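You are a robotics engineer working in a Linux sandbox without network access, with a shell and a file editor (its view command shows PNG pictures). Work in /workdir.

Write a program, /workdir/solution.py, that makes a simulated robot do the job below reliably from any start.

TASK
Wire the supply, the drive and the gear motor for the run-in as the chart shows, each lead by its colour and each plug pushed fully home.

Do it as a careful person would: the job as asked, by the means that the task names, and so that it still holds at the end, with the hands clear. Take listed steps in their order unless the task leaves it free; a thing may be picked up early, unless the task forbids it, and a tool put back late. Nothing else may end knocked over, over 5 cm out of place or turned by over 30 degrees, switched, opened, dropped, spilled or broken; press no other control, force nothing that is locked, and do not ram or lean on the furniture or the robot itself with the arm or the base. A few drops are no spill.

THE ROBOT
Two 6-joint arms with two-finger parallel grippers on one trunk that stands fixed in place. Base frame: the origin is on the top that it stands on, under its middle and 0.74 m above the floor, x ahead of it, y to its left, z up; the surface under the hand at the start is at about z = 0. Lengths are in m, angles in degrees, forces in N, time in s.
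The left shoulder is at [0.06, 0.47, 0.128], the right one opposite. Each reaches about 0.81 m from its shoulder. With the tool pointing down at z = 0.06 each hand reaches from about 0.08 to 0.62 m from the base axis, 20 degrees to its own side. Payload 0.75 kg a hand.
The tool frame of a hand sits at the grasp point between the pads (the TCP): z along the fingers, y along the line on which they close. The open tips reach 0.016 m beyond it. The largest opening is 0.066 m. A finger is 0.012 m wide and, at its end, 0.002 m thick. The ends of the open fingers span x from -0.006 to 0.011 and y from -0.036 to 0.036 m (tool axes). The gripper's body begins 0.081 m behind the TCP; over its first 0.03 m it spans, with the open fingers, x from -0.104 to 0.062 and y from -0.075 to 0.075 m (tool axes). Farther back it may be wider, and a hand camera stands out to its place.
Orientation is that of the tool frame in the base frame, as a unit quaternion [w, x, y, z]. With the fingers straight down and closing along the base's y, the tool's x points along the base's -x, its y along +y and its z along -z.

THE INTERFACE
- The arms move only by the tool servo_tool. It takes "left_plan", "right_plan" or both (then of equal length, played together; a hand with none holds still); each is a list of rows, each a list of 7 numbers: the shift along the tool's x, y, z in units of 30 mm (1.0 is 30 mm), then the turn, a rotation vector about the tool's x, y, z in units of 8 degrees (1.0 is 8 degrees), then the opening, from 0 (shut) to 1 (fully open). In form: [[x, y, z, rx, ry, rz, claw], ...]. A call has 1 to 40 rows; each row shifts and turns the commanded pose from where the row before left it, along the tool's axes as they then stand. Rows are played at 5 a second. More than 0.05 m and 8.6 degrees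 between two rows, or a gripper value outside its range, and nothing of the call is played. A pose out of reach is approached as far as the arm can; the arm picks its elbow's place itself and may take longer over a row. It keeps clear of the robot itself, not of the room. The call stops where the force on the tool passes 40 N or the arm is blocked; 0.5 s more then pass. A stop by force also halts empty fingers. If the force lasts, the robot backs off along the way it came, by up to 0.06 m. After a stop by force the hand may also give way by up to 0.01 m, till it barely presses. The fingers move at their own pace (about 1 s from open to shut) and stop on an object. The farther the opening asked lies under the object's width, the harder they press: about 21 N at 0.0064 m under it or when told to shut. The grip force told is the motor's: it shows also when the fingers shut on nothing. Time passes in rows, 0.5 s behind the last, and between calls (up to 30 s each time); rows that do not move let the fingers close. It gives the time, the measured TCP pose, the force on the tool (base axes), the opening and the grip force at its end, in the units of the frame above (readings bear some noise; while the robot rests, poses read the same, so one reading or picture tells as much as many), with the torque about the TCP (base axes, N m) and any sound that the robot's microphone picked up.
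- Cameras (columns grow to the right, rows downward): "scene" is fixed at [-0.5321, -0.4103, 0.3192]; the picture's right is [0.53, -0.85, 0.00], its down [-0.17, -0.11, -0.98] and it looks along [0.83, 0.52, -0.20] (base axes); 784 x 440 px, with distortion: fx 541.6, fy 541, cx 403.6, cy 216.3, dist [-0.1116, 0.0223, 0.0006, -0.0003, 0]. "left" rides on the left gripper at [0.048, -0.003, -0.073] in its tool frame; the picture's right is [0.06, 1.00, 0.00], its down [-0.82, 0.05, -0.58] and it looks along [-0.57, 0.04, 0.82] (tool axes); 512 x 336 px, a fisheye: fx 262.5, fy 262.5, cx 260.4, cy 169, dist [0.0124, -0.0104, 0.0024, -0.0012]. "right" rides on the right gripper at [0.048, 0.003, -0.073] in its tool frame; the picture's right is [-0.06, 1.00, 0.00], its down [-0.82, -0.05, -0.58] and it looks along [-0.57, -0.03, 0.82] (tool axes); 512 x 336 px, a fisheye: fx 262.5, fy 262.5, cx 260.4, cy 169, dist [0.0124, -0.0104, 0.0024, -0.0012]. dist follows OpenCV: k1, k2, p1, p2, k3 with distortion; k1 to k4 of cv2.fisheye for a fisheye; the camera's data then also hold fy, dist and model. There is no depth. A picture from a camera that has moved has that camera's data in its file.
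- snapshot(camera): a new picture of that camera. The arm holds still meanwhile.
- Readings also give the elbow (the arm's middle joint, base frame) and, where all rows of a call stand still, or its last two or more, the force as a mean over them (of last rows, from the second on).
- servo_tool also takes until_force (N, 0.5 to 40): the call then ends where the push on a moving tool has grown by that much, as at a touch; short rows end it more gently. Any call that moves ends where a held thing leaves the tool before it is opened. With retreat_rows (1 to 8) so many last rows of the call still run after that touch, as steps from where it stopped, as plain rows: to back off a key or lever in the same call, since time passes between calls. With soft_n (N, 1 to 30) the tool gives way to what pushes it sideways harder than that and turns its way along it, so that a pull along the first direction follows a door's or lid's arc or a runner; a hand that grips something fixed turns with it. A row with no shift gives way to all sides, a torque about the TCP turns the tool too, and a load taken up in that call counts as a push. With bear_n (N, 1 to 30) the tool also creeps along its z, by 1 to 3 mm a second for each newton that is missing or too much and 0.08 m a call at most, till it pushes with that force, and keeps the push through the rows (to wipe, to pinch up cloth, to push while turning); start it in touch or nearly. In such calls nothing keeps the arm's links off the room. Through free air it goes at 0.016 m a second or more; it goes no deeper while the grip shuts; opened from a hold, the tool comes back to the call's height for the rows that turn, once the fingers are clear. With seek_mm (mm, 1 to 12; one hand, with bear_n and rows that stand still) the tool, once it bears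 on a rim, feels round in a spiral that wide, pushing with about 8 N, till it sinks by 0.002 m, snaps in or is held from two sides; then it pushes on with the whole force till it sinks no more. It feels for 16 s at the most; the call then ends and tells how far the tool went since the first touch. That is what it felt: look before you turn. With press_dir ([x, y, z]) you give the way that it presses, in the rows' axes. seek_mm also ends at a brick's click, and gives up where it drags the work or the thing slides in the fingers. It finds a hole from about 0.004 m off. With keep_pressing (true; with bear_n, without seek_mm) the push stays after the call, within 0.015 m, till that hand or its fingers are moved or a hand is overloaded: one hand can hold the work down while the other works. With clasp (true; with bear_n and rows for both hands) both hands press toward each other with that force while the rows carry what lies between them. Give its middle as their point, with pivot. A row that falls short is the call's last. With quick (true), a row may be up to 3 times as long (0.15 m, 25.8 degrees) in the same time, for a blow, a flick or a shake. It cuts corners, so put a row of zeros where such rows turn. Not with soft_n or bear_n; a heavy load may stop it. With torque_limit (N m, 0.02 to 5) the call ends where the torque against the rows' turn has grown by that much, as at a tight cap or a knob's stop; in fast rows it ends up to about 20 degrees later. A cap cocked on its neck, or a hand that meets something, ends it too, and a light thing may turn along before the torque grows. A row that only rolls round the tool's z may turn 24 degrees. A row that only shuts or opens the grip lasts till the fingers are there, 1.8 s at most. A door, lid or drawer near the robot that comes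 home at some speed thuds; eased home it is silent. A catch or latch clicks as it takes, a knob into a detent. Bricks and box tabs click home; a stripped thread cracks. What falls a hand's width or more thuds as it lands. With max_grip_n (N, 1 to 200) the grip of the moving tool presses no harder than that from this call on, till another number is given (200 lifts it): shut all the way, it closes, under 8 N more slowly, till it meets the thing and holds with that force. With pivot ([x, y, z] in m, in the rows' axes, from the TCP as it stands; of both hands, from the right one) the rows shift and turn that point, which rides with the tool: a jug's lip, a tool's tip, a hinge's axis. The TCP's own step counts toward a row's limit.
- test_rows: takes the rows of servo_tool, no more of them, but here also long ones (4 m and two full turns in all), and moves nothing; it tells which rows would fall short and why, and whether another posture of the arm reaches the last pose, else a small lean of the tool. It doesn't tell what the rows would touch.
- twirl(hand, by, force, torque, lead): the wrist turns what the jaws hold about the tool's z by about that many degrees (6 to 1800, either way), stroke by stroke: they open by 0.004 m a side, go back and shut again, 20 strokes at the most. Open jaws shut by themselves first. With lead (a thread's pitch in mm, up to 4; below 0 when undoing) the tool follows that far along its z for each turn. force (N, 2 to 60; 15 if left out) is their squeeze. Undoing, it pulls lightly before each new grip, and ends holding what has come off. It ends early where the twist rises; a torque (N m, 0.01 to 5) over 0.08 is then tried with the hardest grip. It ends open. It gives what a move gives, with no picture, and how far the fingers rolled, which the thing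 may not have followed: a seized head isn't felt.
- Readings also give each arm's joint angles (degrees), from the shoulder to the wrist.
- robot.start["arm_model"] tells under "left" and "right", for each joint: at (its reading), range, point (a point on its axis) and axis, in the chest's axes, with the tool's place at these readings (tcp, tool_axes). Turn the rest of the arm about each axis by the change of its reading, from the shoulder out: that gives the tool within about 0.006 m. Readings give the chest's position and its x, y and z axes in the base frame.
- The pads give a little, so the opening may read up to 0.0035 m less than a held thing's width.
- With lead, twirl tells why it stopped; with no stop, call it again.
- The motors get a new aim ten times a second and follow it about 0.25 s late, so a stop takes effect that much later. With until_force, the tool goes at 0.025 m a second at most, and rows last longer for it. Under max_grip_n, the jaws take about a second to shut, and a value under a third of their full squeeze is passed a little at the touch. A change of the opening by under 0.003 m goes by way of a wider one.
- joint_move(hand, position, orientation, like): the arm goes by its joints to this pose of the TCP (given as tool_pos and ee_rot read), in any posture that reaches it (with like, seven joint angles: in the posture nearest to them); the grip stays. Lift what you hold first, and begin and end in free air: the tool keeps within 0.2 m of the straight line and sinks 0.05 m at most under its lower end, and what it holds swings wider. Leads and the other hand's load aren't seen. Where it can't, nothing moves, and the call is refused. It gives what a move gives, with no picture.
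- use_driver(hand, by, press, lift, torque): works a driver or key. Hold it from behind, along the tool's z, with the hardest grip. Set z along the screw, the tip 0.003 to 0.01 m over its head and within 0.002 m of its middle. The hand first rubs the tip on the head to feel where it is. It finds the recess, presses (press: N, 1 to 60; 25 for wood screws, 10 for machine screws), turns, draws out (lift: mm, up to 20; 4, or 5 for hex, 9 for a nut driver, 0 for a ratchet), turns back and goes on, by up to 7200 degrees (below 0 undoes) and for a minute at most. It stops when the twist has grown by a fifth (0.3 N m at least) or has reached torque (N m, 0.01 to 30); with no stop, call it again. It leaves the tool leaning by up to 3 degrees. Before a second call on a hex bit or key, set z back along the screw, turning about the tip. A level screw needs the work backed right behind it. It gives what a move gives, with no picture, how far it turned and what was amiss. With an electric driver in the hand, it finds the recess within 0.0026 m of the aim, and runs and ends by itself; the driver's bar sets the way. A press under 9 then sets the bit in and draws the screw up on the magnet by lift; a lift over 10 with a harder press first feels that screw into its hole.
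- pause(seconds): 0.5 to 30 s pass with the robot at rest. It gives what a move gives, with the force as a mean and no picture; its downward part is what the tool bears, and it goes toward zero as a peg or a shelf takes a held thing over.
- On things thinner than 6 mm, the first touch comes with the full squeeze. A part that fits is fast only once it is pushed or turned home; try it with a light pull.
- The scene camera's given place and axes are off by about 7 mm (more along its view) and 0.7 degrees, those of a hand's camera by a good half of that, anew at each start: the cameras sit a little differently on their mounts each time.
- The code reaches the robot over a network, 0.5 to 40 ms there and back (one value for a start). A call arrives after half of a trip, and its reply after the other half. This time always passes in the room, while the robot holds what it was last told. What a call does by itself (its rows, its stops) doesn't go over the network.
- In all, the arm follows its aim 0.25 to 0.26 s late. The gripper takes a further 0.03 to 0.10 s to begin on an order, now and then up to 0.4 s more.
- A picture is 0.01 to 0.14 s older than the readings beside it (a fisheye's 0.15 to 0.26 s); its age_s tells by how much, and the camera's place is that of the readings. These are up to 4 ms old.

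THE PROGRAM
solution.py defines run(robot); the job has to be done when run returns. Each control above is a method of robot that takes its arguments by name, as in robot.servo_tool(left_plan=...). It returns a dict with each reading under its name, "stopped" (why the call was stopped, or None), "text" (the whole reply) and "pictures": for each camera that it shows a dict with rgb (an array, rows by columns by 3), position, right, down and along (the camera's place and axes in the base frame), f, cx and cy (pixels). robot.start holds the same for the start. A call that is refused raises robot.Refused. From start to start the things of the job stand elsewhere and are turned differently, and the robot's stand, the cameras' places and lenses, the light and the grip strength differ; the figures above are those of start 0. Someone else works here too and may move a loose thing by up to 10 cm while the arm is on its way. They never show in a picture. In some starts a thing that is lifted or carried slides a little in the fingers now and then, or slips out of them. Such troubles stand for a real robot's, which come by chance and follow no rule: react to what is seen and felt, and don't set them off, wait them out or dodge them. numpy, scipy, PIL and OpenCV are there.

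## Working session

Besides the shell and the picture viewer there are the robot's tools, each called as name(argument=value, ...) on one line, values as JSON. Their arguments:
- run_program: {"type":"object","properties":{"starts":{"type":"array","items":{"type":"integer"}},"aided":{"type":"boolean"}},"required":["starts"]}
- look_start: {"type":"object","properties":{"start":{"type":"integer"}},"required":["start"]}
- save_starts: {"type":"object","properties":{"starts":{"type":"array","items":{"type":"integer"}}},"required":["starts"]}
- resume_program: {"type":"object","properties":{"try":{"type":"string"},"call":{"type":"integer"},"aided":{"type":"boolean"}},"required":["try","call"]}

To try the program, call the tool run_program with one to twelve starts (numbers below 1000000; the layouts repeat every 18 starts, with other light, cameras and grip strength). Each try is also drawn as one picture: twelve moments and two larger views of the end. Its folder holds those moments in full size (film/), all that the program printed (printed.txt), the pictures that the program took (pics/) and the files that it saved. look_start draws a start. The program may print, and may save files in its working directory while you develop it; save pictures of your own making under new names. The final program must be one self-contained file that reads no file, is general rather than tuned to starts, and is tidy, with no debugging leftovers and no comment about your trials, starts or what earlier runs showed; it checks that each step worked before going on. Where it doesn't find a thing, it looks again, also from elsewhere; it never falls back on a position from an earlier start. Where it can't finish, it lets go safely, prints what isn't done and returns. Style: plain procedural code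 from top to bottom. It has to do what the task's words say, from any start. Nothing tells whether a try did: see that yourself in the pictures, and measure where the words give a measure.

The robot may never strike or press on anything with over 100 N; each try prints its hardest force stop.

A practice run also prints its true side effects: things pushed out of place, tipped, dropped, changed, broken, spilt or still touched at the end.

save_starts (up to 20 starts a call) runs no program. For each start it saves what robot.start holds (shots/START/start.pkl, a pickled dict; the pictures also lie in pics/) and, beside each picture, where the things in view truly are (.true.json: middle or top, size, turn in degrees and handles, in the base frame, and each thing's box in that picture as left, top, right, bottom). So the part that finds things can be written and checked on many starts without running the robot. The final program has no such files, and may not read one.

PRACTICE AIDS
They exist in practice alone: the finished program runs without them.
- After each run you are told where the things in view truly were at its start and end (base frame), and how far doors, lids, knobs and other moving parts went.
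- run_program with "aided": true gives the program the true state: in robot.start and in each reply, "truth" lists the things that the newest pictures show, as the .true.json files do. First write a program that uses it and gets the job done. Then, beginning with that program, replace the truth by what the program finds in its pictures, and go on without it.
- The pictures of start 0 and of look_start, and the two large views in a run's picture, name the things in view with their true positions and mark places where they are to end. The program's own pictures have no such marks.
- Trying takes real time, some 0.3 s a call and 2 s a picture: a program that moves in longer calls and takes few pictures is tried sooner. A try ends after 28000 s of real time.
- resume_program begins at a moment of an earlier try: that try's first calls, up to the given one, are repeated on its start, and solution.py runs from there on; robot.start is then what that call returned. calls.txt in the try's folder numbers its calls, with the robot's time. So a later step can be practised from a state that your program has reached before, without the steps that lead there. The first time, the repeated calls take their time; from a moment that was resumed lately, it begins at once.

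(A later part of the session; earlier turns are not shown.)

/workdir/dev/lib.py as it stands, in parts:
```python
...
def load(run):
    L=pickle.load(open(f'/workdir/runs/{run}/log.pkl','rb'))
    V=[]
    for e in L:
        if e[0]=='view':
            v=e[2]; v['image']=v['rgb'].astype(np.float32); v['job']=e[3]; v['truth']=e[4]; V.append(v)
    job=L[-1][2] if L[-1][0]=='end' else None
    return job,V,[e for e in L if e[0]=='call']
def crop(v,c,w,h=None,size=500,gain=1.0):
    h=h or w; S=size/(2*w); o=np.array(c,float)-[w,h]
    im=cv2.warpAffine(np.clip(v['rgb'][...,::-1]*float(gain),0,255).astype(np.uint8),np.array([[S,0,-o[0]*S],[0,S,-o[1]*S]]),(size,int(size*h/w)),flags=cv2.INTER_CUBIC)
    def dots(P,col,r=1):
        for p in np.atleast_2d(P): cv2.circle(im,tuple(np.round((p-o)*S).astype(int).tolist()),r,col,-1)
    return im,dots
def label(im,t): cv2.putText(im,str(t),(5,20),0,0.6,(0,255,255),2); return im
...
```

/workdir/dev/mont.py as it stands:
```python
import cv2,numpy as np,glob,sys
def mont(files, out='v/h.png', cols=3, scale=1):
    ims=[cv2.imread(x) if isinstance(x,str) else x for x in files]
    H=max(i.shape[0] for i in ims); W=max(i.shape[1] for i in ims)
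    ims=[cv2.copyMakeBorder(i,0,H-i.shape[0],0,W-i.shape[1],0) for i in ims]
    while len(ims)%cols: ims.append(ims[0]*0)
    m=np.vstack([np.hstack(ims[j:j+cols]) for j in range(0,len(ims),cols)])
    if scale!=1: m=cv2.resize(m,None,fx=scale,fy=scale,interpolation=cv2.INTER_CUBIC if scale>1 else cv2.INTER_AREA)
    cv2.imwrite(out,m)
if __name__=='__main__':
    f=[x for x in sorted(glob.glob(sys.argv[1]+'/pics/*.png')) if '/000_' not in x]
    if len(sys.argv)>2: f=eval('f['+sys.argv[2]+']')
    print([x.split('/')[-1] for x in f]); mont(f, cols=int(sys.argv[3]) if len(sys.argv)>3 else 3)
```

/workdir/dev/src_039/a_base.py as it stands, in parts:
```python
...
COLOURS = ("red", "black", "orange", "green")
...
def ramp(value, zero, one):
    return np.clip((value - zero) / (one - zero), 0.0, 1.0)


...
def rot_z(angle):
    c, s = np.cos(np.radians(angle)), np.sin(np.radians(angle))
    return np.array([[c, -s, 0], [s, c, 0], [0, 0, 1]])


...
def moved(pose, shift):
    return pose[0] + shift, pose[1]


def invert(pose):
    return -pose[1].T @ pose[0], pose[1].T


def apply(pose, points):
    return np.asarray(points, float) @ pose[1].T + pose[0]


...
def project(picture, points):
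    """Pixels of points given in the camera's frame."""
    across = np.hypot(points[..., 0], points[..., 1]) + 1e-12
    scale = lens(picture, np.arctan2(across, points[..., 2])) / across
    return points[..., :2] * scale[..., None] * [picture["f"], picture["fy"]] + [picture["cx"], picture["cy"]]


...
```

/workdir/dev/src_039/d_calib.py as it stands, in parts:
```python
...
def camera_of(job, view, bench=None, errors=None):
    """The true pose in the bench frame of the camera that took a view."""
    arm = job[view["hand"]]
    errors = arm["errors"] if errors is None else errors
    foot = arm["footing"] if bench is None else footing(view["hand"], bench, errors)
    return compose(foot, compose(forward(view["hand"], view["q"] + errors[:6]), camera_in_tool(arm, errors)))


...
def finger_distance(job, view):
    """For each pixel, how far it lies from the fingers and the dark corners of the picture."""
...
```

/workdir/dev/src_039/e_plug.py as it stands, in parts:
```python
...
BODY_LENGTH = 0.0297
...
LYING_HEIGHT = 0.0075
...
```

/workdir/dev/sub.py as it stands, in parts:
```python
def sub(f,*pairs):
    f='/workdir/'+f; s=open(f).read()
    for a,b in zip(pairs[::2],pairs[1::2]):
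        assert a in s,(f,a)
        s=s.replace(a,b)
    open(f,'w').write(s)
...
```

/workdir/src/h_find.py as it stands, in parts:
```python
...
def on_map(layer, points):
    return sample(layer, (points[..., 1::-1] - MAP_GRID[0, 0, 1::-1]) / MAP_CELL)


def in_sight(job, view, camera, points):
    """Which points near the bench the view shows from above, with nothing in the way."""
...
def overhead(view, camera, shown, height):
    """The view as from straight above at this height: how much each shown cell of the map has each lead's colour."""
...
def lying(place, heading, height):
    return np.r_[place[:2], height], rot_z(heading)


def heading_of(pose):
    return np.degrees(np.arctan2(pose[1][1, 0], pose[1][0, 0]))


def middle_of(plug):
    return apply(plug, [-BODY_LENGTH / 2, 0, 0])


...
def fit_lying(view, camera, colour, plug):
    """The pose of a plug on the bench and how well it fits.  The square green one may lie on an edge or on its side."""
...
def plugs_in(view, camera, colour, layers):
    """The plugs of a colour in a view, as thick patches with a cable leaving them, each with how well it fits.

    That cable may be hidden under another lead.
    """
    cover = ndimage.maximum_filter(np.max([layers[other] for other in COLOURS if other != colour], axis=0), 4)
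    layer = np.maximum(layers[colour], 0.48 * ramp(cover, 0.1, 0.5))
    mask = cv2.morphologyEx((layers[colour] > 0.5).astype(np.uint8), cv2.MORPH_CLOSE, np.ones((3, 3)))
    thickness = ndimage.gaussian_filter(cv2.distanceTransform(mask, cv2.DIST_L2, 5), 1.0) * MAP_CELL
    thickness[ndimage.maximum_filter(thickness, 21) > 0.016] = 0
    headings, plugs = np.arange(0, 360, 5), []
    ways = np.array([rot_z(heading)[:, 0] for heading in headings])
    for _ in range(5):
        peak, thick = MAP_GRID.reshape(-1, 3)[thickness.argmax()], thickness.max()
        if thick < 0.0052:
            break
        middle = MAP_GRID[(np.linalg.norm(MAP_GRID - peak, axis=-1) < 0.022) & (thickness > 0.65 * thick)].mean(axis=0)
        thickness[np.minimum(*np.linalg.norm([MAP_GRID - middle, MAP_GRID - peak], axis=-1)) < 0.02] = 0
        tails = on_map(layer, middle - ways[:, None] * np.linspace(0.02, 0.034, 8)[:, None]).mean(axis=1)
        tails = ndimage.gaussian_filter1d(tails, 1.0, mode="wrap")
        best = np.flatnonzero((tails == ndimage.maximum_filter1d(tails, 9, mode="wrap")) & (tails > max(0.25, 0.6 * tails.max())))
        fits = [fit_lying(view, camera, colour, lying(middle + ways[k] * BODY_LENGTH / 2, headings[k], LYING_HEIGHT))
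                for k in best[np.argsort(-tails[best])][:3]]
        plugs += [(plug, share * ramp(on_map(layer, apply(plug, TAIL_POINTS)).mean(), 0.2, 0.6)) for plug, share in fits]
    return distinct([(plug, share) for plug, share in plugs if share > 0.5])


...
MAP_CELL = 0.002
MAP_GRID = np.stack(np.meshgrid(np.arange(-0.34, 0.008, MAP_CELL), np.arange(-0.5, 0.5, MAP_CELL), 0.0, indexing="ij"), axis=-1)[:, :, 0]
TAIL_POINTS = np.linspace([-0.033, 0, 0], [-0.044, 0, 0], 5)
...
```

```bash
cd /workdir; cat src/i_pick.py
```

```text
# ---------------------------------------------------------------- choosing a grip

def on_bench(pose, cable):
    """The pose, raised or lowered so that the fingertips stand just above the bench as they hold."""
    width, gap = (2 * CABLE_RADIUS, -0.0005) if cable else (0.018, 0.001)
    lowest = min(apply(pose, FINGERTIPS + [0, side * width / 2, 0])[:, 2].min() for side in (1, -1))
    up = [0, 0, 1] - pose[1][:, 1] * pose[1][2, 1]
    return moved(pose, up / up[2] * (gap - lowest))


def grip_pose(grip):
    """The tool's pose with its pads on both sides of the grip's spot, or a little behind it."""
    axes = grip["spot"][1] @ rot_z(grip["swing"]) @ rot_x(grip["roll"]) @ tool_axes(0, grip["pitch"])
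    return on_bench((apply(grip["spot"], [-grip["back"], 0, 0]) - axes @ PAD, axes), grip["cable"])


def backed_off(pose, distance):
    return moved(pose, -distance * pose[1][:, 2])


def held_pose(pose, grip, opening=None):
    """Where in the tool's frame a lying plug comes to sit as the fingers shut on it at this pose.

    The square plug may stay caught by its edges, as the opening then tells.
    """
    plug, across = grip["plug"], pose[1][:, 1] * np.sign(np.cos(np.radians(grip["swing"])))
    flat = unit(across * [1, 1, 0])
    middle = middle_of(plug) - flat * (across @ (middle_of(plug) - pose[0])) / (across @ flat)
    along = np.cross(flat, [0, 0, 1])
    held = middle + along * BODY_LENGTH / 2, np.c_[along, across, np.cross(along, across)]
    if grip["colour"] == "green":
        askew = roll_of(plug) - roll_of(held)
        held = rolled(held, askew if opening is None else np.copysign(np.interp(opening, *EDGE_GRIPS), askew))
    return compose(invert(pose), held)


def stretch(job, hand, place):
    """A cost for working far from the shoulder, where the arm is soft."""
    return max(0, np.linalg.norm(place - apply(job[hand]["footing"], shoulder(hand))) - 0.45) / 0.1


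def remoteness(job, place):
    """A cost for a place on the bench that an upright hand can hardly reach."""
    return 5 * max(0, min(stretch(job, hand, place) for hand in HANDS) - 0.7)


def crowd_cost(job, colour, spot, swing, width):
    """A cost for other leads between the fingers or under them."""
    frame = spot[0], rot_z(heading_of(spot) + swing)
    crowd = [crowding(job, colour, apply(frame, [[x, side * (width + y), 0] for x in (-0.009, -0.002, 0.005) for y in reach]))
             for reach in ((-width, 0.002, 0.005), (0.007, 0.01)) for side in (1, -1)]
    return 8 * max(crowd[:2]) + max(crowd)


def grips_on(job, colour, plug, spot, cable, swings, pitches, rolls):
    """Ways to take hold of a spot, each with a cost for being askew, crowded or tried in vain before."""
    width = 0.002 if cable else plug[0][2]
    for swing in swings:
        crowd, askew = crowd_cost(job, colour, spot, swing, width), abs(wrap(2 * swing)) / 2
        opening = 2 * width + (0.009 if crowd > 0.15 else 0.016) + 0.0003 * askew
        for hand, pitch, roll in itertools.product(HANDS, pitches, rolls):
            grip = {"hand": hand, "colour": colour, "plug": plug, "spot": spot, "cable": cable, "width": width, "opening": opening,
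                    "swing": swing, "pitch": pitch, "roll": roll, "back": 0.0, "socket": None, "crowd": crowd}
            place, axes = grip_pose(grip)
            again = sum(0.7 + 2.0 * (np.trace(axes.T @ failed[1]) > 2.95) for failed in job["failed"]
                        if np.linalg.norm(failed[0] - place) < 0.012)
            grip["cost"] = (crowd + 5 * under_cables(job, colour, spot[0]) + again + stretch(job, hand, place)
                            + askew / 15 + abs(pitch - pitches[0]) / 20 + (roll / 15) ** 2
                            + (colour == "green") * (2.0 if cable else abs(roll) / 15))
            yield grip


def within_reach(job, grip, pose, margin=0.004):
    """Joint angles for gripping at this pose if the hand can come in along its fingers, else None."""
    q = feasible(job, grip["hand"], pose, grip["opening"], margin)
    above = None if q is None else feasible(job, grip["hand"], backed_off(pose, APPROACH), grip["opening"], 2 * margin)
    return q if above is not None and abs(above - q).max() < 60 else None


def serves_socket(job, grip):
    """Whether the hand can take the plug with this grip and bring it home, even if it tilts a little in the fingers."""
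    pose = grip_pose(grip)
    q = within_reach(job, grip, pose)
    if q is None:
        return False
    grip = dict(grip, wound=wound_heading(job, grip["hand"], q))
    return all(entry_for(job, grip, tilted(held_pose(pose, grip, opening), tilt), margin)
               for tilt, opening, margin in ((0.0, None, 0.003), (-2.5, 0.0, 0.001), (2.5, 0.0, 0.001)))


def body_spot(plug):
    """The middle of a plug's body, with axes square to the faces that stand most upright."""
    return middle_of(plug), rot_z(heading_of(plug)) @ rot_x(wrap(4 * roll_of(plug)) / 4)


def body_grips(job, colour, plug, swings, pitches, rolls):
    return list(grips_on(job, colour, plug, body_spot(plug), False, swings, pitches, rolls))


def rear_hold(pitch):
    """How far behind its middle an upright hand holds a plug, to stay clear of the face."""
    return 0.011 * ramp(abs(pitch), 14, 2)


def pushing_grips(job, colour, plug, name, swings, rolls):
    """Grips for taking a plug to this socket.  With the hand turned round, its camera barely sees the socket."""
    facing = body_grips(job, colour, plug, swings, (19, 25, 30, 14, 9, 5, 1), rolls)
    turned = body_grips(job, colour, plug, np.add(swings, 180), (-27, -21), rolls)
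    return [dict(grip, socket=name, back=rear_hold(grip["pitch"]), cost=grip["cost"] + rear_hold(grip["pitch"]) / 0.02 + extra)
            for grips, extra in ((facing, 0.0), (turned, 2.2)) for grip in grips]


def is_caught(job, colour, plug):
    """Whether the last plug of a lead lies in another's arc, which its cable would hook on the way to the socket."""
    names = open_sockets(job, colour)
    return len(names) == 1 and any(beyond_arc(job, other, middle_of(plug)) < 0 < beyond_arc(job, other, before_socket(names[0]))
                                   for other in wired(job))


def plugging_grip(job, colour):
    """The best grip that takes a plug of this lead straight to its socket, or None."""
    grips, dearest = [], 4.5 + 1.5 * max(0, job["setbacks"][colour] - PATIENCE)
    for plug in (plug for plug in next_plugs(job, colour) if not on_its_side(plug) and not towing_plugs(job, colour)):
        name = socket_for(job, colour, plug)
        for grip in pushing_grips(job, colour, plug, name, (0, 8, -8, 16, -16, 27, -27), (0, 5, -5, 11, -11, 18, -18)):
            cost = grip["cost"] + stretch(job, grip["hand"], socket_place(name)) + 5 * is_caught(job, colour, plug)
            if cost < dearest:
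                grips.append(dict(grip, cost=cost))
    return next((grip for grip in sorted(grips, key=lambda grip: grip["cost"]) if serves_socket(job, grip)), None)


def shifting_grip(job, colour):
    """The best grip, on a plug or on the cable near it, for laying that plug in a better place; or None."""
    grips, spots, seen = [], cable_spots(job, colour), plugs_to_take(job, colour)
    swings, rolls = (0, 180, 20, -20, 160, -160, 38, -38, 142, -142), (0, 10, -10, 20, -20, 28, -28)
    for plug in seen or [hidden_plug(job, colour)]:
        goal = before_socket(socket_for(job, colour, plug))
        found = body_grips(job, colour, plug, swings, (10, -5, 25, 38), rolls[:5]) if seen else []
        for spot, score in spots:
            apart = np.linalg.norm(spot[0] - apply(plug, [-BODY_LENGTH - RELIEF_LENGTH, 0, 0]))
            if 0.008 < apart < 0.14:
                found += [dict(grip, cost=grip["cost"] + 2 - score + apart / 0.03)
                          for grip in grips_on(job, colour, plug, spot, True, swings, (0, 15, 30), rolls)]
        caught, places = is_caught(job, colour, plug), resting_places(job, colour, plug)
        grips += [(dict(grip, cost=grip["cost"] + 8 * (caught and across_arcs(job, grip["spot"][0], goal))), places) for grip in found if places]
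    grips.sort(key=lambda pair: pair[0]["cost"])
    reachable, best = (pair for pair in grips if within_reach(job, pair[0], grip_pose(pair[0])) is not None), (np.inf, None)
    for grip, places in itertools.islice(reachable, 25):
        if grip["cost"] + places[0][0] < best[0] - 0.5:
            cost = grip["cost"] + resting_pose(job, grip, places)[0]
            best = (cost, grip) if cost < best[0] else best
    return best[1]


def waiting_cost(job, colour, name, plug):
    """How poor a place it is for a plug to lie in until it is taken to this socket."""
    middle = middle_of(plug)
    by_robot = ramp(robot_distance(apply(bench_pose(job["bench"]), middle)), 0.075, 0.04)
    return (abs(middle[0] + 0.11) / 0.05 + abs(middle[1] - SOCKETS[name][1]) / 0.12 + 3 * by_robot + remoteness(job, middle)
            + 12 * crowding(job, colour, apply(plug, ROOM_POINTS)) + 5 * under_cables(job, colour, middle))


def in_leash(names, plug, spot=(-0.06, 0, 0)):
    """Whether a plug can lie here, its cable passing a spot behind it, without pulling at its other end in these sockets."""
    return all(np.linalg.norm(apply(plug, spot) - before_socket(name)) < 0.3 - np.linalg.norm(spot) for name in names)


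def towed_plug(job, colour, plug):
    """The lead's other plug, if that one is to go in next but lies far from the lead's arm; moving this one draws it near."""
    hand = min(HANDS, key=lambda hand: sum(stretch(job, hand, socket_place(name)) for name in job["chart"][colour]))
    return next((other for other in next_plugs(job, colour) if job["setbacks"][colour] < PATIENCE
                 and stretch(job, hand, other[0]) > max(1.2, stretch(job, hand, plug[0]) + 0.5)), None)


def towing_plugs(job, colour):
    return [plug for plug in free_plugs(job, colour) if towed_plug(job, colour, plug)]


def plugs_to_take(job, colour):
    return towing_plugs(job, colour) or next_plugs(job, colour)


def overshoot(start, goal):
    """How far beyond and above its place a towing plug is led before it is laid down."""
    return 0.06 * unit((goal[0] - start[0]) * [1, 1, 0]) + [0, 0, 0.07]


def trailing_pose(towed, plug, target):
    return dragged(middle_of(towed), apply(plug, BEHIND), apply(target, BEHIND) + overshoot(plug, target))


def can_be_plugged(job, colour, name, plug):
    return any(serves_socket(job, grip) for grip in pushing_grips(job, colour, plug, name, (0,), (0,)))


def resting_places(job, colour, plug):
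    """Poses in the open to which a plug could be moved, the best first.

    Each comes with its cost and with a test of whether the lead can then be plugged in.
    """
    towed, anchors = towed_plug(job, colour, plug), filled_sockets(job, colour)
    name, others, places = socket_for(job, colour, towed or plug), [other for other in COLOURS if other != colour], []
    grid = (np.arange(-0.03, -0.16, -0.03), np.arange(-0.54, 0.55, 0.03)) if towed else (np.arange(-0.08, -0.17, -0.02), np.arange(-0.3, 0.31, 0.03))
    for x, y, heading in itertools.product(*grid, range(-90, 91, 30)):
        target = lying(np.array([x, y]) + rot_z(heading)[:2, 0] * BODY_LENGTH / 2, heading, LYING_HEIGHT)
        way, turned = np.linalg.norm(middle_of(target) - middle_of(plug)), abs(wrap(heading - heading_of(plug)))
        if way > 0.025 and in_leash(anchors, target) and not (towed and turned > 35):
            waiting = trailing_pose(towed, plug, target) if towed else target
            cost = (waiting_cost(job, colour, name, waiting) + curl_cost(colour, anchors, target) + way / (0.5 if towed else 0.1)
                    + turned / 50 + abs(heading) / 150 + 3 * under_arcs(job, others, middle_of(waiting)))
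            places.append((cost, target, functools.cache(lambda waiting=waiting: towed or can_be_plugged(job, colour, name, waiting))))
    return sorted(places, key=lambda place: place[0])


def resting_pose(job, grip, places):
    """The cost and the tool's pose for laying the gripped end in the best of these places that the hand can get to."""
    hand, pose = grip["hand"], grip_pose(grip)
    wound = wound_heading(job, hand, joints_for(job, hand, pose))
    plug = lying(grip["plug"][0], heading_of(grip["plug"]) + wrap(2 * grip["swing"]) / 2, LYING_HEIGHT)
    anchors, spot = filled_sockets(job, grip["colour"]) * grip["cable"], apply(invert(plug), grip["spot"][0])
    places = [(cost + 6 * across_arcs(job, pose[0], middle_of(target)), target, serves)
              for cost, target, serves in places if in_leash(anchors, target, spot)]
    for cost, target, serves in sorted(places, key=lambda place: place[0])[:80]:
        rest = on_bench(compose(compose(target, invert(plug)), pose), grip["cable"])
        q = within_reach(job, grip, rest)
        if q is not None and abs(wound_heading(job, hand, q) - wound) < 150 and serves():
            return cost, rest
    return np.inf, pose


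# ---------------------------------------------------------------- picking up and laying down

def find_again(job, grip, view):
    """The grip, set right by a close view; None if the lead is no longer there."""
    notice(job, view)
    if grip["cable"]:
        spots = [(None, spot) for spot, _ in cable_spots(job, grip["colour"])]
    else:
        spots = [(plug, body_spot(plug)) for plug, _ in job["lying"][grip["colour"]] if not (grip["socket"] and on_its_side(plug))]
    for plug, spot in sorted(spots, key=lambda pair: np.linalg.norm(pair[1][0] - grip["spot"][0])):
        turned = wrap(heading_of(spot) - heading_of(grip["spot"]))
        turned = wrap(2 * turned) / 2 if grip["cable"] else turned
        if np.linalg.norm(spot[0] - grip["spot"][0]) < 0.012 and max(abs(turned), abs(roll_of(spot) - roll_of(grip["spot"]))) < 15:
            return dict(grip, plug=plug or grip["plug"], spot=(spot[0], rot_z(turned) @ grip["spot"][1]))
    return None


def take_hold(job, grip):
    """Come down on the spot and shut the fingers; gives the grip as taken, or None where nothing is rightly held."""
    hand, colour = grip["hand"], grip["colour"]
    work_with(job, hand)
    job["failed"].append(grip_pose(grip))
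    if not go(job, hand, joints_for(job, hand, backed_off(grip_pose(grip), APPROACH)), 0.044, 0.01):
        note("no way to the grip")
        return None
    grip = find_again(job, grip, look(job, hand))
    if grip is None or within_reach(job, grip, grip_pose(grip), -0.001) is None:
        note("not there" if grip is None else "no longer in reach", [(middle_of(plug)[:2].round(3).tolist(), round(heading_of(plug)), round(roll_of(plug)), round(float(share), 2)) for plug, share in job["lying"][colour]])
        return None
    if crowd_cost(job, colour, grip["spot"], grip["swing"], grip["width"]) > grip["crowd"] + 3:
        note("crowded", crowd_cost(job, colour, grip["spot"], grip["swing"], grip["width"]), grip["crowd"])
        return None
    if not slide(job, hand, backed_off(grip_pose(grip), 0.024), grip["opening"] + 0.004):
        return None
    if not grip["cable"]:
        view = look(job, hand)
        plug, share = fit_lying(view, camera_of(job, view), colour, grip["plug"])
        note("close fit", round(share, 2), ((plug[0] - grip["plug"][0]) * 1000).round(1), round(heading_of(plug) - heading_of(grip["plug"]), 1))
        if share > 0.7 and on_its_side(plug) and grip["socket"]:
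            job["lying"][colour] = distinct([(plug, 1.1)] + job["lying"][colour])
            return None
        if share > 0.4:
            plug = on_edge(plug, roll_of(grip["plug"]))
            grip = dict(grip, plug=plug, spot=body_spot(plug))
    if slide(job, hand, backed_off(grip_pose(grip), 0.006), grip["opening"]) and shut_on(job, grip):
        return dict(grip, wound=wound_heading(job, hand, job[hand]["q"]))
    let_go(job, hand, grip["opening"])
    return None


def shut_on(job, grip):
    """Shut the fingers at the bench, or ever higher for a cable that hangs in the air; True if they hold.

    The lower finger of a rolled hand stands lower while open, so such a hand comes fully down only as it shuts.
    """
    hand, pose = grip["hand"], grip_pose(grip)
    dip = grip["cable"] * (grip["opening"] / 2 - grip["width"]) * abs(pose[1][2, 1])
    for rise in (0.0, 0.014, 0.028, 0.042) if grip["cable"] else (0.0,):
        if not slide(job, hand, moved(pose, [0, 0, rise or dip]), 0.016 if rise else None, rest=3 if rise else 1, learn=0.0):
            break
        if rise or dip < 0.0005:
            send(job, hand, [], 0.0, rest=5)
        else:
            slide(job, hand, pose, 0.0, rest=5, learn=0.0)
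        note("shut", rise, job[hand]["opening"], ((tool(job, hand)[0] - pose[0]) * 1000).round(1))
        if job[hand]["opening"] > 0.0008:
            return holds(job, grip)
    return False


def holds(job, grip):
    squarely = grip["socket"] and not (grip["colour"] == "green" and abs(grip["roll"]) > 5)
    low, high = (0.0008, 0.008) if grip["cable"] else (0.012, 0.0164 if squarely else 0.022)
    return low < job[grip["hand"]]["opening"] < high


def let_go(job, hand, opening):
    """Ease off, open the fingers and draw them away."""
    if job[hand]["unsure"]:
        take_over(job, hand, 0.0)
    follow(job, hand, [job[hand]["q"]], learn=0.0)
    send(job, hand, [], opening, rest=4)
    draw_back(job, hand)


def draw_back(job, hand):
    place, axes = tool(job, hand)
    for way in (-axes[:, 2], np.array([0, 0, 1.0]), unit([-1, 0, 2])):
        pose = place + way * max(0.045, (CARRY_HEIGHT - place[2]) / way[2]), axes
        if feasible(job, hand, pose, job[hand]["opening"], 0.002) is not None:
            return slide(job, hand, pose)
    return False


def lay_down(job, grip):
    hand, colour, towed = grip["hand"], grip["colour"], towed_plug(job, grip["colour"], grip["plug"])
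    pose = resting_pose(job, grip, resting_places(job, colour, grip["plug"]))[1]
    note("lay down at", pose[0], tool_angles(pose[1]), "towing" if towed else "")
    if towed:
        job["expected"][colour] = middle_of(trailing_pose(towed, grip["plug"], (pose[0], grip["plug"][1])))
        beyond = feasible(job, hand, moved(pose, overshoot(grip["plug"], pose)), 0.02, 0.008)
        if beyond is not None:
            go(job, hand, beyond, margin=0.008)
    above = joints_for(job, hand, backed_off(pose, APPROACH))
    if above is not None and go(job, hand, above, margin=0.008):
        slide(job, hand, moved(pose, [0, 0, 0.001]), learn=0.0)
    let_go(job, hand, grip["opening"] + 0.004)


# ---------------------------------------------------------------- rolling the square plug off its side

def neck_pose(plug, swing, roll):
    """The tool's pose with its pads on both sides of a lying plug's strain relief, rolled about it."""
    axes = rot_z(heading_of(plug)) @ rot_x(roll) @ tool_axes(swing)
    return apply(on_edge(plug, 0), NECK) - axes @ NECK_PAD, axes


def clear_of(pose):
    return moved(backed_off(pose, 0.016), [0, 0, 0.03])


def clear_posture(job, hand, pose):
    """Joint angles for a grip on the neck if the hand can come and go there, else None."""
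    for each in (backed_off(pose, 0.016), clear_of(pose)):
        if feasible(job, hand, each, NECK_OPENING, 0.002) is None:
            return None
    return feasible(job, hand, pose, NECK_OPENING, 0.001)


def rolling_move(job, colour, plug, hands):
    """The best (hand, swing, angle, pose to take, pose to let go) for rolling a plug flat by its neck, or None.

    The plug stays flat only if its cable ends up drawn out, unbent and untwisted, so both ways round are tried in turn.
    """
    name, anchors, neck, options = socket_for(job, colour, plug), filled_sockets(job, colour), (apply(plug, NECK), plug[1]), []
    if crowd_cost(job, colour, neck, 0, 0.004) > 3 or under_cables(job, colour, neck[0]) > 0.5:
        return None
    needed = 84 if abs(roll_of(plug)) > 60 else 48
    takes = [(hand, swing, first) for hand, swing, first in itertools.product(hands, (0, 180), range(-44, 45, 11))
             if clear_posture(job, hand, neck_pose(plug, swing, first)) is not None]
    for ahead, aside in itertools.product(np.arange(0, 0.161, 0.02), np.arange(-0.06, 0.061, 0.015)):
        target = lying(apply(on_edge(plug, 0), [ahead, aside, 0]), heading_of(plug) + np.degrees(aside / 0.22), LYING_HEIGHT)
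        if ahead > 0 and not (anchors and in_leash(anchors, target)):
            continue
        cost = waiting_cost(job, colour, name, target) + curl_cost(colour, anchors, target) + np.hypot(ahead, aside) / 0.08
        for (hand, swing, first), last in itertools.product(takes, range(-44, 45, 11)):
            if 44 <= abs(last - first) <= needed + 7 and (last - first) * job["last roll"] <= 0:
                options.append((cost + (needed - abs(last - first)) / 15 + (last > first) + stretch(job, hand, neck[0]) + swing / 360,
                                hand, swing, first, last, target))
    for _, hand, swing, first, last, target in sorted(options, key=lambda option: option[0]):
        take, rest = neck_pose(plug, swing, first), neck_pose(target, swing, last)
        q = clear_posture(job, hand, rest)
        if q is not None and abs(q - joints_for(job, hand, take)).max() < 150:
            return hand, swing, last - first, take, rest
    return None


def look_down_on(job, hand, place, heading):
    goal = nearest_posture(job, hand, np.r_[place[:2], 0.075], heading, 10, 0.044, 0.01)
    if goal is not None and go(job, hand, goal, 0.044, 0.01):
        notice(job, look(job, hand))


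def roll_flat(job, colour):
    """If the plug to be taken next lies on its side and can be rolled where it is, do that and give True."""
    plug = next(iter(next_plugs(job, colour)), None)
    if plug is None or not on_its_side(plug) or is_caught(job, colour, plug):
        return False
    move = rolling_move(job, colour, plug, HANDS)
    if move is None:
        return False
    hand, heading = move[0], heading_of(plug) + move[1]
    work_with(job, hand)
    look_down_on(job, hand, middle_of(plug), heading)
    plug = next(iter(next_plugs(job, colour)), None)
    move = plug and on_its_side(plug) and rolling_move(job, colour, plug, [hand])
    if move and go(job, hand, joints_for(job, hand, clear_of(move[3])), NECK_OPENING, 0.006):
        job["last roll"], take, rest = move[2:]
        note("ROLL", hand, middle_of(plug)[:2].round(3), round(heading_of(plug)), round(roll_of(plug)), tool_angles(take[1]).round(), rest[0].round(3), tool_angles(rest[1]).round())
        if all(slide(job, hand, backed_off(take, back), learn=0.6 * (back > 0)) for back in (0.016, 0.006, 0.0)):
            send(job, hand, [], 0.0, rest=5)
        note("neck", job[hand]["opening"], job[hand]["force"])
        if 0.003 < job[hand]["opening"] < 0.01 and slide(job, hand, moved(take, [0, 0, 0.02])):
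            if go(job, hand, joints_for(job, hand, moved(rest, [0, 0, 0.02])), margin=0.004):
                slide(job, hand, moved(rest, [0, 0, -0.001]), learn=0.0)
        pose = tool(job, hand)
        send(job, hand, [], NECK_OPENING, rest=4)
        slide(job, hand, backed_off(pose, 0.016), learn=0.0)
        slide(job, hand, clear_of(pose))
        job["failed"] = []
        job["lying"][colour] = [fit for fit in job["lying"][colour] if fit[0] is not plug]
        job["expected"][colour] = rest[0]
        look_down_on(job, hand, rest[0] + 0.02 * plug[1][:, 0], heading)
        note("now", [(middle_of(plug)[:2].round(3).tolist(), round(heading_of(plug)), round(roll_of(plug)), round(float(share), 2)) for plug, share in job["lying"][colour]])
    return True


NECK = np.array([-BODY_LENGTH - 0.008, 0.0, 0.0])
NECK_PAD = np.array([0.003, 0.0, 0.0115])
NECK_OPENING = 0.016
FINGERTIPS = np.array([[-0.002, 0.0, 0.0152], [0.0085, 0.0, 0.0162]])
PAD = np.array([0.003, 0.0, 0.0105])
EDGE_GRIPS = ((0.0153, 0.0162, 0.0173, 0.0191, 0.0203, 0.0208), (0, 5, 10, 20, 30, 40))
APPROACH = 0.06
CARRY_HEIGHT = 0.085
ROOM_POINTS = np.array([[x, y, 0] for x in np.arange(-0.04, 0.011, 0.005) for y in np.arange(-0.018, 0.019, 0.004)])
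```

```bash
cd /workdir; cat dev/lib.py dev/sub.py; cat /tmp/p1.py /tmp/p2.py /tmp/l.sh /tmp/v2.py /tmp/tc.py; ls runs | tail -30; df -h /workdir | tail -1
```

```text
import sys,pickle,time,glob,json
sys.path.insert(0,'/workdir/dev')
from mont import mont
exec(''.join(open(f).read() for f in sorted(glob.glob('/workdir/src/*.py'))))
note=print
np.set_printoptions(precision=3,suppress=True,linewidth=200)
def load(run):
    L=pickle.load(open(f'/workdir/runs/{run}/log.pkl','rb'))
    V=[]
    for e in L:
        if e[0]=='view':
            v=e[2]; v['image']=v['rgb'].astype(np.float32); v['job']=e[3]; v['truth']=e[4]; V.append(v)
    job=L[-1][2] if L[-1][0]=='end' else None
    return job,V,[e for e in L if e[0]=='call']
def crop(v,c,w,h=None,size=500,gain=1.0):
    h=h or w; S=size/(2*w); o=np.array(c,float)-[w,h]
    im=cv2.warpAffine(np.clip(v['rgb'][...,::-1]*float(gain),0,255).astype(np.uint8),np.array([[S,0,-o[0]*S],[0,S,-o[1]*S]]),(size,int(size*h/w)),flags=cv2.INTER_CUBIC)
    def dots(P,col,r=1):
        for p in np.atleast_2d(P): cv2.circle(im,tuple(np.round((p-o)*S).astype(int).tolist()),r,col,-1)
    return im,dots
def label(im,t): cv2.putText(im,str(t),(5,20),0,0.6,(0,255,255),2); return im
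def recal(job,V):
    """redo the start-up calibration on logged views"""
    job['bench']=job['rough bench'].copy(); job['views']=[]
    for h in HANDS: job[h]['errors']=np.zeros(18); job[h]['fingers']=None
    assume_bench(job,job['rough bench'])
    for h in HANDS:
        vs=[]
        for v in V:
            if v['hand']!=h: continue
            known=sum(len(w['discs']) for w in vs)>=6
            v['open']=finger_distance(job,v); v['discs']=disc_edges(v,camera_of(job,v),16 if known else 45); vs.append(v); job['views'].append(v)
            if 2<len(vs)<9: job[h]['fingers']=finger_edges(job,vs)
            if len(vs)<9: calibrate(job)
        for v in vs: v['open']=finger_distance(job,v); v['discs']=disc_edges(v,camera_of(job,v),6)
        calibrate(job)
def wobbled(job,v,s=0.3):
    if not v['discs']: return np.zeros(6)
    return least_squares(lambda w: disc_misses(v,camera_of(job,dict(v,q=v['q']+w)),v['discs'])/0.4+job[v['hand']]['errors'][17]/0.4,np.zeros(6),np.zeros(6),np.full(6,s))
def aims(job0,C,hand):
    """commanded joint angles after each call, from a known command"""
    pose=forward(hand,job0[hand]['aim']); out=[]; job={h:{} for h in HANDS}
    for c in C:
        if c[2]=='servo_tool' and hand+'_plan' in c[3]:
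            for r in c[3][hand+'_plan']: pose=compose(pose,(np.array(r[:3])*0.03,turn(np.array(r[3:6])*8)))
            take_reading(job,c[4]); out.append((c[1],inverse(hand,pose),job[hand]['q'].copy(),c[4]))
    return out
TOT={'red':0.054,'black':0.054,'orange':0.050,'green':0.053}
def draw_map(job,spots=False,S=1.5):
    im=np.full(MAP_GRID.shape[:2]+(3,),235.)
    BG={'red':(0,0,220),'black':(0,0,0),'orange':(0,140,255),'green':(0,160,0)}
    for c in COLOURS: a=job['map'][c][...,None]; im=im*(1-a)+a*BG[c]
    im=cv2.resize(im[::-1,::-1].astype(np.uint8),None,fx=S,fy=S); H,W=im.shape[:2]
    P=lambda p:(int(W-1-(p[1]-MAP_GRID[0,0,1])/MAP_CELL*S),int(H-1-(p[0]-MAP_GRID[0,0,0])/MAP_CELL*S))
    for b in BOXES: cv2.rectangle(im,P(b[0]),P(b[1]),(150,150,150))
    for c in COLOURS:
        for p,s in job['lying'][c]: cv2.arrowedLine(im,P(middle_of(p)),P(apply(p,[0.02,0,0])),(255,0,255),1,tipLength=0.3); cv2.putText(im,'%s%d'%(c[0],s*100),P(apply(p,[0.02,0,0])),0,0.4,(255,0,0))
        if spots:
            for p,s in cable_spots(job,c): cv2.line(im,P(apply(p,[0,.005,0])),P(apply(p,[0,-.005,0])),(255,200,0))
    return im

def show_held(pose):
    pose = compose((np.zeros(3), tool_axes(0)), pose)
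    return (pose[0] * 1000).round(1), Rotation.from_matrix(pose[1]).as_euler('ZYX', degrees=True).round(1)
def show_grip(g):
    return g['hand'], g['colour'], g['socket'], 'cable' if g['cable'] else 'body', g['spot'][0][:2].round(3), round(heading_of(g['spot'])), 's/p/r', g['swing'], g['pitch'], g['roll'], 'open %.3f cost %.1f' % (g['opening'], g['cost'])
def at_truth(job,v,t,half=0.035,size=360,gain=1.2):
    p=apply(invert(camera_of(job,v)),apply(invert(bench_pose(job['bench'])),t['centre']))
    return crop(v,project(v,p),half/np.linalg.norm(p)*v['f'],size=size,gain=gain)
def sub(f,*pairs):
    f='/workdir/'+f; s=open(f).read()
    for a,b in zip(pairs[::2],pairs[1::2]):
        assert a in s,(f,a)
        s=s.replace(a,b)
    open(f,'w').write(s)
def put(f,name,text):
    """replace the top-level function name by text"""
    import re
    f='/workdir/'+f; s=open(f).read()
    a=s.index('def %s('%name); m=re.search(r'\n\n\n(?=\S)',s[a:]); b=a+m.start() if m else len(s.rstrip('\n'))
    text=text.strip('\n')
    s=s[:a]+text+s[b:] if text else s[:a]+s[b+3:]
    open(f,'w').write(s)
import sys; sys.path.insert(0,'/workdir/dev')
from lib import *
import lib,re
old=open('/tmp/h_old.py').read(); a=old.index('def plugs_in'); exec(old[a:old.index('def distinct')].replace('plugs_in','plugs_old'),lib.__dict__)
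show=lambda P:[(middle_of(p)[:2].round(3).tolist(),round(heading_of(p)),round(float(s),2)) for p,s in P]
for run in sys.argv[2:]:
  job,V,C=load(run)
  for v in V:
    if v['n']<46 or v['n']>int(sys.argv[1]): continue
    j=v['job']; v['open']=finger_distance(j,v); cam=camera_of(j,v)
    shown = in_sight(j, v, cam, MAP_GRID + [0, 0, LYING_HEIGHT]); layers=overhead(v,cam,shown,LYING_HEIGHT)
    if v['opening']<0.04: continue
    for c in COLOURS:
        if not open_sockets(j,c): continue
        A=show(lib.plugs_old(v,cam,c,layers[c])); B=show(plugs_in(v,cam,c,layers))
        if len(A)!=len(B) or any(min(abs(wrap(a[1]-b[1])) for a in A)>20 for b in B): print(run,v['n'],c,A,'->',B)
import sys; sys.path.insert(0,'/workdir/dev')
from lib import *
job,V,C=load('042_start23'); ims=[]
for v in V:
    if v['n'] not in (230,241,281,335): continue
    j=v['job']; v['open']=finger_distance(j,v); cam=camera_of(j,v); colour='black'
    shown = in_sight(j, v, cam, MAP_GRID + [0, 0, LYING_HEIGHT]); layers=overhead(v,cam,shown,LYING_HEIGHT)
    cover = ndimage.maximum_filter(np.max([layers[other] for other in COLOURS if other != colour], axis=0), 4)
    layer = np.maximum(layers[colour], 0.48 * ramp(cover, 0.1, 0.5))
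    im=np.dstack([layers['black'],layer,0.3*shown+0.7*layers['orange']])[115:174,205:275]
    ims.append(cv2.resize((im*255).astype(np.uint8),None,fx=5,fy=5,interpolation=cv2.INTER_NEAREST))
    p,s=fit_lying(v,cam,'black',lying(np.array([-0.046,-0.037]),-92,LYING_HEIGHT))
    print(v['n'],middle_of(p),heading_of(p),s,on_map(layer,apply(p,TAIL_POINTS)),[(middle_of(p),heading_of(p),s) for p,s in plugs_in(v,cam,'black',layers)])
mont(ims,cols=4)
#!/bin/bash
# short log
grep -v "^checkpoint\|   push\|held\|home?\|close fit\|  tip\|'snap'" runs/$1/notes.txt | sed 's/open 0.0.. //; s/ s\/p\/r//' | cut -c1-${2:-125}
import sys; sys.path.insert(0,'/workdir/dev')
from lib import *
ims=[]
for spec in sys.argv[1:]:
    run,ns=spec.split(':'); job,V,C=load(run); ns=eval('[%s]'%ns)
    for n in ns:
        v=min(V,key=lambda v:abs(v['n']-n))
        ims.append(label(np.clip(v['rgb'][...,::-1]*1.25,0,255).astype(np.uint8).copy(),'%s %d %s'%(run[4:],v['n'],v['hand'])))
mont(ims,cols=3)
import sys,os; sys.path.insert(0,'/workdir/dev')
from lib import *
for s in sorted(int(d) for d in os.listdir('shots')):
    if s<120 and s not in(23,103): continue
    st=pickle.load(open('shots/%d/start.pkl'%s,'rb')); p=st['pictures']['scene']; b=find_bench(p)
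    print(s,s%18,np.array(p['position']),b,None if b is None else supply_socket(b,p), np.array(st['left_tool_pos']), np.array(st['right_tool_pos']))
030_start14
031_start14
032_start14
033_start14
034_start14
035_start10
035_start12
035_start13
035_start14
035_start17
036_start11
037_start11
038_start18
038_start19
038_start20
038_start21
038_start22
038_start23
042_start103
042_start135
042_start23
042_start24
042_start25
042_start26
042_start28
042_start29
042_start30
042_start32
042_start33
042_start34
/dev/vda        252G  4.8G   77G   6% /
```

```bash
cd /workdir; export OMP_NUM_THREADS=1; cat > /tmp/p3.py <<'E'
import sys; sys.path.insert(0,'/workdir/dev')
from lib import *
job,V,C=load('042_start23'); ims=[]
for v in V:
    if v['n'] not in (230,241,281,335): continue
    j=v['job']; v['open']=finger_distance(j,v); cam=camera_of(j,v); colour='black'
    shown = in_sight(j, v, cam, MAP_GRID + [0, 0, LYING_HEIGHT]); layers=overhead(v,cam,shown,LYING_HEIGHT)
    cover = ndimage.maximum_filter(np.max([layers[other] for other in COLOURS if other != colour], axis=0), 4)
    layer = np.maximum(layers[colour], 0.48 * ramp(cover, 0.1, 0.5))
    mask = cv2.morphologyEx((layers[colour] > 0.5).astype(np.uint8), cv2.MORPH_CLOSE, np.ones((3, 3)))
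    thickness = ndimage.gaussian_filter(cv2.distanceTransform(mask, cv2.DIST_L2, 5), 1.0) * MAP_CELL
    thickness[np.linalg.norm(MAP_GRID-[-0.046,-0.022,0],axis=-1)>0.03]=0
    peak, thick = MAP_GRID.reshape(-1, 3)[thickness.argmax()], thickness.max()
    middle = MAP_GRID[(np.linalg.norm(MAP_GRID - peak, axis=-1) < 0.022) & (thickness > 0.65 * thick)].mean(axis=0)
    print(v['n'],peak,thick,middle)
    for h in range(-135,-44,15):
        w=rot_z(h)[:,0]; p,s=fit_lying(v,cam,colour,lying(middle+w*BODY_LENGTH/2,h,LYING_HEIGHT))
        print('  ',h,'tail %.2f far %.2f'%(on_map(layer,middle-w*np.linspace(.02,.034,8)[:,None]).mean(),on_map(layer,middle-w*np.linspace(.02,.055,16)[:,None]).mean()),middle_of(p)[:2],round(heading_of(p)),round(s,2),on_map(layer,apply(p,TAIL_POINTS)).mean().round(2))
    c=project(v,apply(invert(cam),np.array([-0.046,-0.022,0.0075]))); ims.append(crop(v,c,70,size=380,gain=1.3)[0])
mont(ims,cols=4)
E
timeout 300 python3 /tmp/p3.py
```

```text
230 [-0.046 -0.032  0.   ] 0.0047211116 [-0.045 -0.031  0.   ]
   -135 tail 0.00 far 0.00 [-0.046 -0.021] -103 0.87 0.48
   -120 tail 0.00 far 0.00 [-0.046 -0.022] -101 0.85 0.48
   -105 tail 0.33 far 0.41 [-0.046 -0.022] -101 0.87 0.48
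   -90 tail 0.48 far 0.32 [-0.046 -0.022] -102 0.85 0.48
   -75 tail 0.38 far 0.17 [-0.047 -0.022] -84 0.79 0.49
   -60 tail 0.19 far 0.08 [-0.047 -0.023] -83 0.86 0.48
   -45 tail 0.13 far 0.06 [-0.047 -0.023] -82 0.78 0.47
241 [-0.046 -0.032  0.   ] 0.0061819484 [-0.046 -0.03   0.   ]
   -135 tail 0.00 far 0.00 [-0.048 -0.027] -109 0.41 0.57
   -120 tail 0.00 far 0.00 [-0.048 -0.029] -105 0.37 0.55
   -105 tail 0.50 far 0.49 [-0.046 -0.03 ] -94 0.41 0.5
   -90 tail 0.48 far 0.42 [-0.046 -0.03 ] -91 0.51 0.49
   -75 tail 0.34 far 0.15 [-0.046 -0.031] -87 0.45 0.48
   -60 tail 0.20 far 0.09 [-0.043 -0.036] -71 0.21 0.49
   -45 tail 0.10 far 0.04 [-0.04  -0.038] -61 0.09 0.52
281 [-0.046 -0.032  0.   ] 0.007129503 [-0.046 -0.031  0.   ]
   -135 tail 0.00 far 0.00 [-0.047 -0.031] -133 0.12 0.0
   -120 tail 0.00 far 0.00 [-0.052 -0.035] -117 0.37 0.9
   -105 tail 0.45 far 0.23 [-0.046 -0.03 ] -85 0.48 0.51
   -90 tail 0.60 far 0.49 [-0.046 -0.031] -83 0.48 0.47
   -75 tail 0.46 far 0.22 [-0.046 -0.033] -80 0.4 0.51
   -60 tail 0.23 far 0.10 [-0.044 -0.036] -74 0.21 0.53
   -45 tail 0.12 far 0.05 [-0.042 -0.035] -50 0.13 0.45
335 [-0.046 -0.03   0.   ] 0.005963315 [-0.045 -0.03   0.   ]
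   -135 tail 0.00 far 0.00 [-0.046 -0.028] -135 0.13 0.0
   -120 tail 0.00 far 0.00 [-0.05  -0.031] -113 0.46 0.75
   -105 tail 0.30 far 0.36 [-0.046 -0.029] -91 0.54 0.48
   -90 tail 0.48 far 0.34 [-0.046 -0.029] -91 0.5 0.48
   -75 tail 0.41 far 0.18 [-0.046 -0.028] -91 0.48 0.48
   -60 tail 0.23 far 0.10 [-0.045 -0.036] -74 0.24 0.48
   -45 tail 0.11 far 0.05 [-0.041 -0.034] -47 0.13 0.42
```

View /workdir/v/h.png

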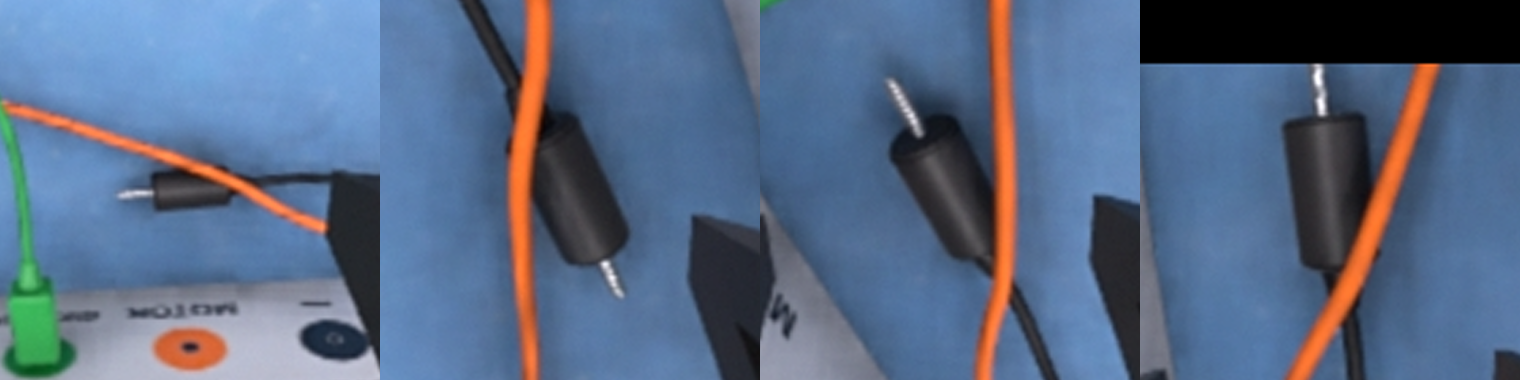

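```bash
cd /workdir; export OMP_NUM_THREADS=1; cat > /tmp/e.py <<'E'
import sys; sys.path.insert(0,'/workdir/dev')
from sub import *
sub('src/h_find.py','0.48 * ramp(cover, 0.1, 0.5)','0.52 * ramp(cover, 0.1, 0.5)',
'''        fits = [fit_lying(view, camera, colour, lying(middle + ways[k] * BODY_LENGTH / 2, headings[k], LYING_HEIGHT))
                for k in best[np.argsort(-tails[best])][:3]]
''','''        starts = [lying(middle + ways[k] * BODY_LENGTH / 2, headings[k], LYING_HEIGHT) for k in best[np.argsort(-tails[best])][:3]]
        starts += [moved(plug, -0.008 * plug[1][:, 0]) for plug in starts if on_map(cover, apply(plug, TAIL_POINTS[:2])).mean() > 0.5]
        fits = [fit_lying(view, camera, colour, plug) for plug in starts]
''')
E
python3 /tmp/e.py; timeout 550 python3 /tmp/p1.py 345 042_start23 > /tmp/o1 & timeout 550 python3 /tmp/p1.py 200 042_start34 042_start32 042_start24 > /tmp/o2; wait; cut -c1-200 /tmp/o1 /tmp/o2
```

```text
042_start23 230 orange [([-0.1, -0.182], -98, 1.0)] -> [([-0.1, -0.182], -98, 1.0), ([-0.105, 0.136], 165, 0.65)]
042_start23 241 black [] -> [([-0.046, -0.022], -89, 0.55)]
042_start23 243 orange [([-0.1, -0.181], -98, 1.0)] -> [([-0.1, -0.181], -98, 1.0), ([-0.105, 0.134], 155, 0.68)]
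042_start23 249 black [] -> [([-0.047, -0.02], -95, 0.56)]
042_start23 251 black [] -> [([-0.046, -0.022], -88, 0.73)]
042_start23 253 black [] -> [([-0.046, -0.022], -95, 0.69)]
042_start23 265 orange [([-0.1, -0.182], -98, 1.0)] -> [([-0.1, -0.182], -98, 1.0), ([-0.105, 0.135], 163, 0.63)]
042_start23 275 black [] -> [([-0.047, -0.019], -97, 0.62)]
042_start23 277 black [] -> [([-0.046, -0.022], -88, 0.75)]
042_start23 279 black [] -> [([-0.046, -0.022], -96, 0.67)]
042_start23 283 orange [([-0.1, -0.181], -98, 1.0)] -> [([-0.1, -0.181], -98, 1.0), ([-0.105, 0.136], 166, 0.7)]
042_start23 289 black [] -> [([-0.047, -0.019], -99, 0.6)]
042_start23 291 black [] -> [([-0.046, -0.022], -88, 0.75)]
042_start23 293 black [] -> [([-0.046, -0.022], -98, 0.67)]
042_start23 303 black [] -> [([-0.047, -0.02], -87, 0.82)]
042_start23 309 orange [([-0.1, -0.182], -97, 1.0)] -> [([-0.1, -0.182], -97, 1.0), ([-0.105, 0.136], 166, 0.69)]
042_start23 315 black [] -> [([-0.046, -0.02], -93, 0.62)]
042_start23 317 black [] -> [([-0.046, -0.022], -88, 0.73)]
042_start23 319 black [] -> [([-0.046, -0.022], -97, 0.67)]
042_start23 329 black [] -> [([-0.047, -0.021], -86, 0.9)]
042_start23 335 orange [] -> [([-0.105, 0.139], -179, 0.57)]
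042_start23 342 orange [([-0.099, -0.177], -103, 1.0)] -> [([-0.099, -0.177], -103, 1.0), ([-0.104, 0.137], 166, 0.72)]
042_start34 72 green [] -> [([-0.029, 0.049], -100, 0.58)]
042_start32 72 red [([-0.072, 0.01], -84, 1.0)] -> [([-0.072, 0.01], -84, 1.0), ([-0.105, 0.366], 95, 0.8)]
```

```bash
cd /workdir; export OMP_NUM_THREADS=1; cat > /tmp/p4.py <<'E'
import sys; sys.path.insert(0,'/workdir/dev')
from lib import *
ims=[]
for run,n,p in eval(sys.argv[1]):
    job,V,C=load(run); v=min(V,key=lambda v:abs(v['n']-n)); cam=camera_of(v['job'],v)
    c=project(v,apply(invert(cam),np.r_[p,0.0075])); im,d=crop(v,c,70,size=380,gain=1.3); d(c,(255,0,255),3); ims.append(label(im,'%s %d'%(run,v['n'])))
mont(ims,cols=4)
E
timeout 200 python3 /tmp/p4.py "[('042_start34',72,(-0.029,0.049)),('042_start32',72,(-0.105,0.366)),('042_start23',283,(-0.105,0.136)),('042_start23',342,(-0.105,0.136))]" && echo ok
```

```text
ok
```

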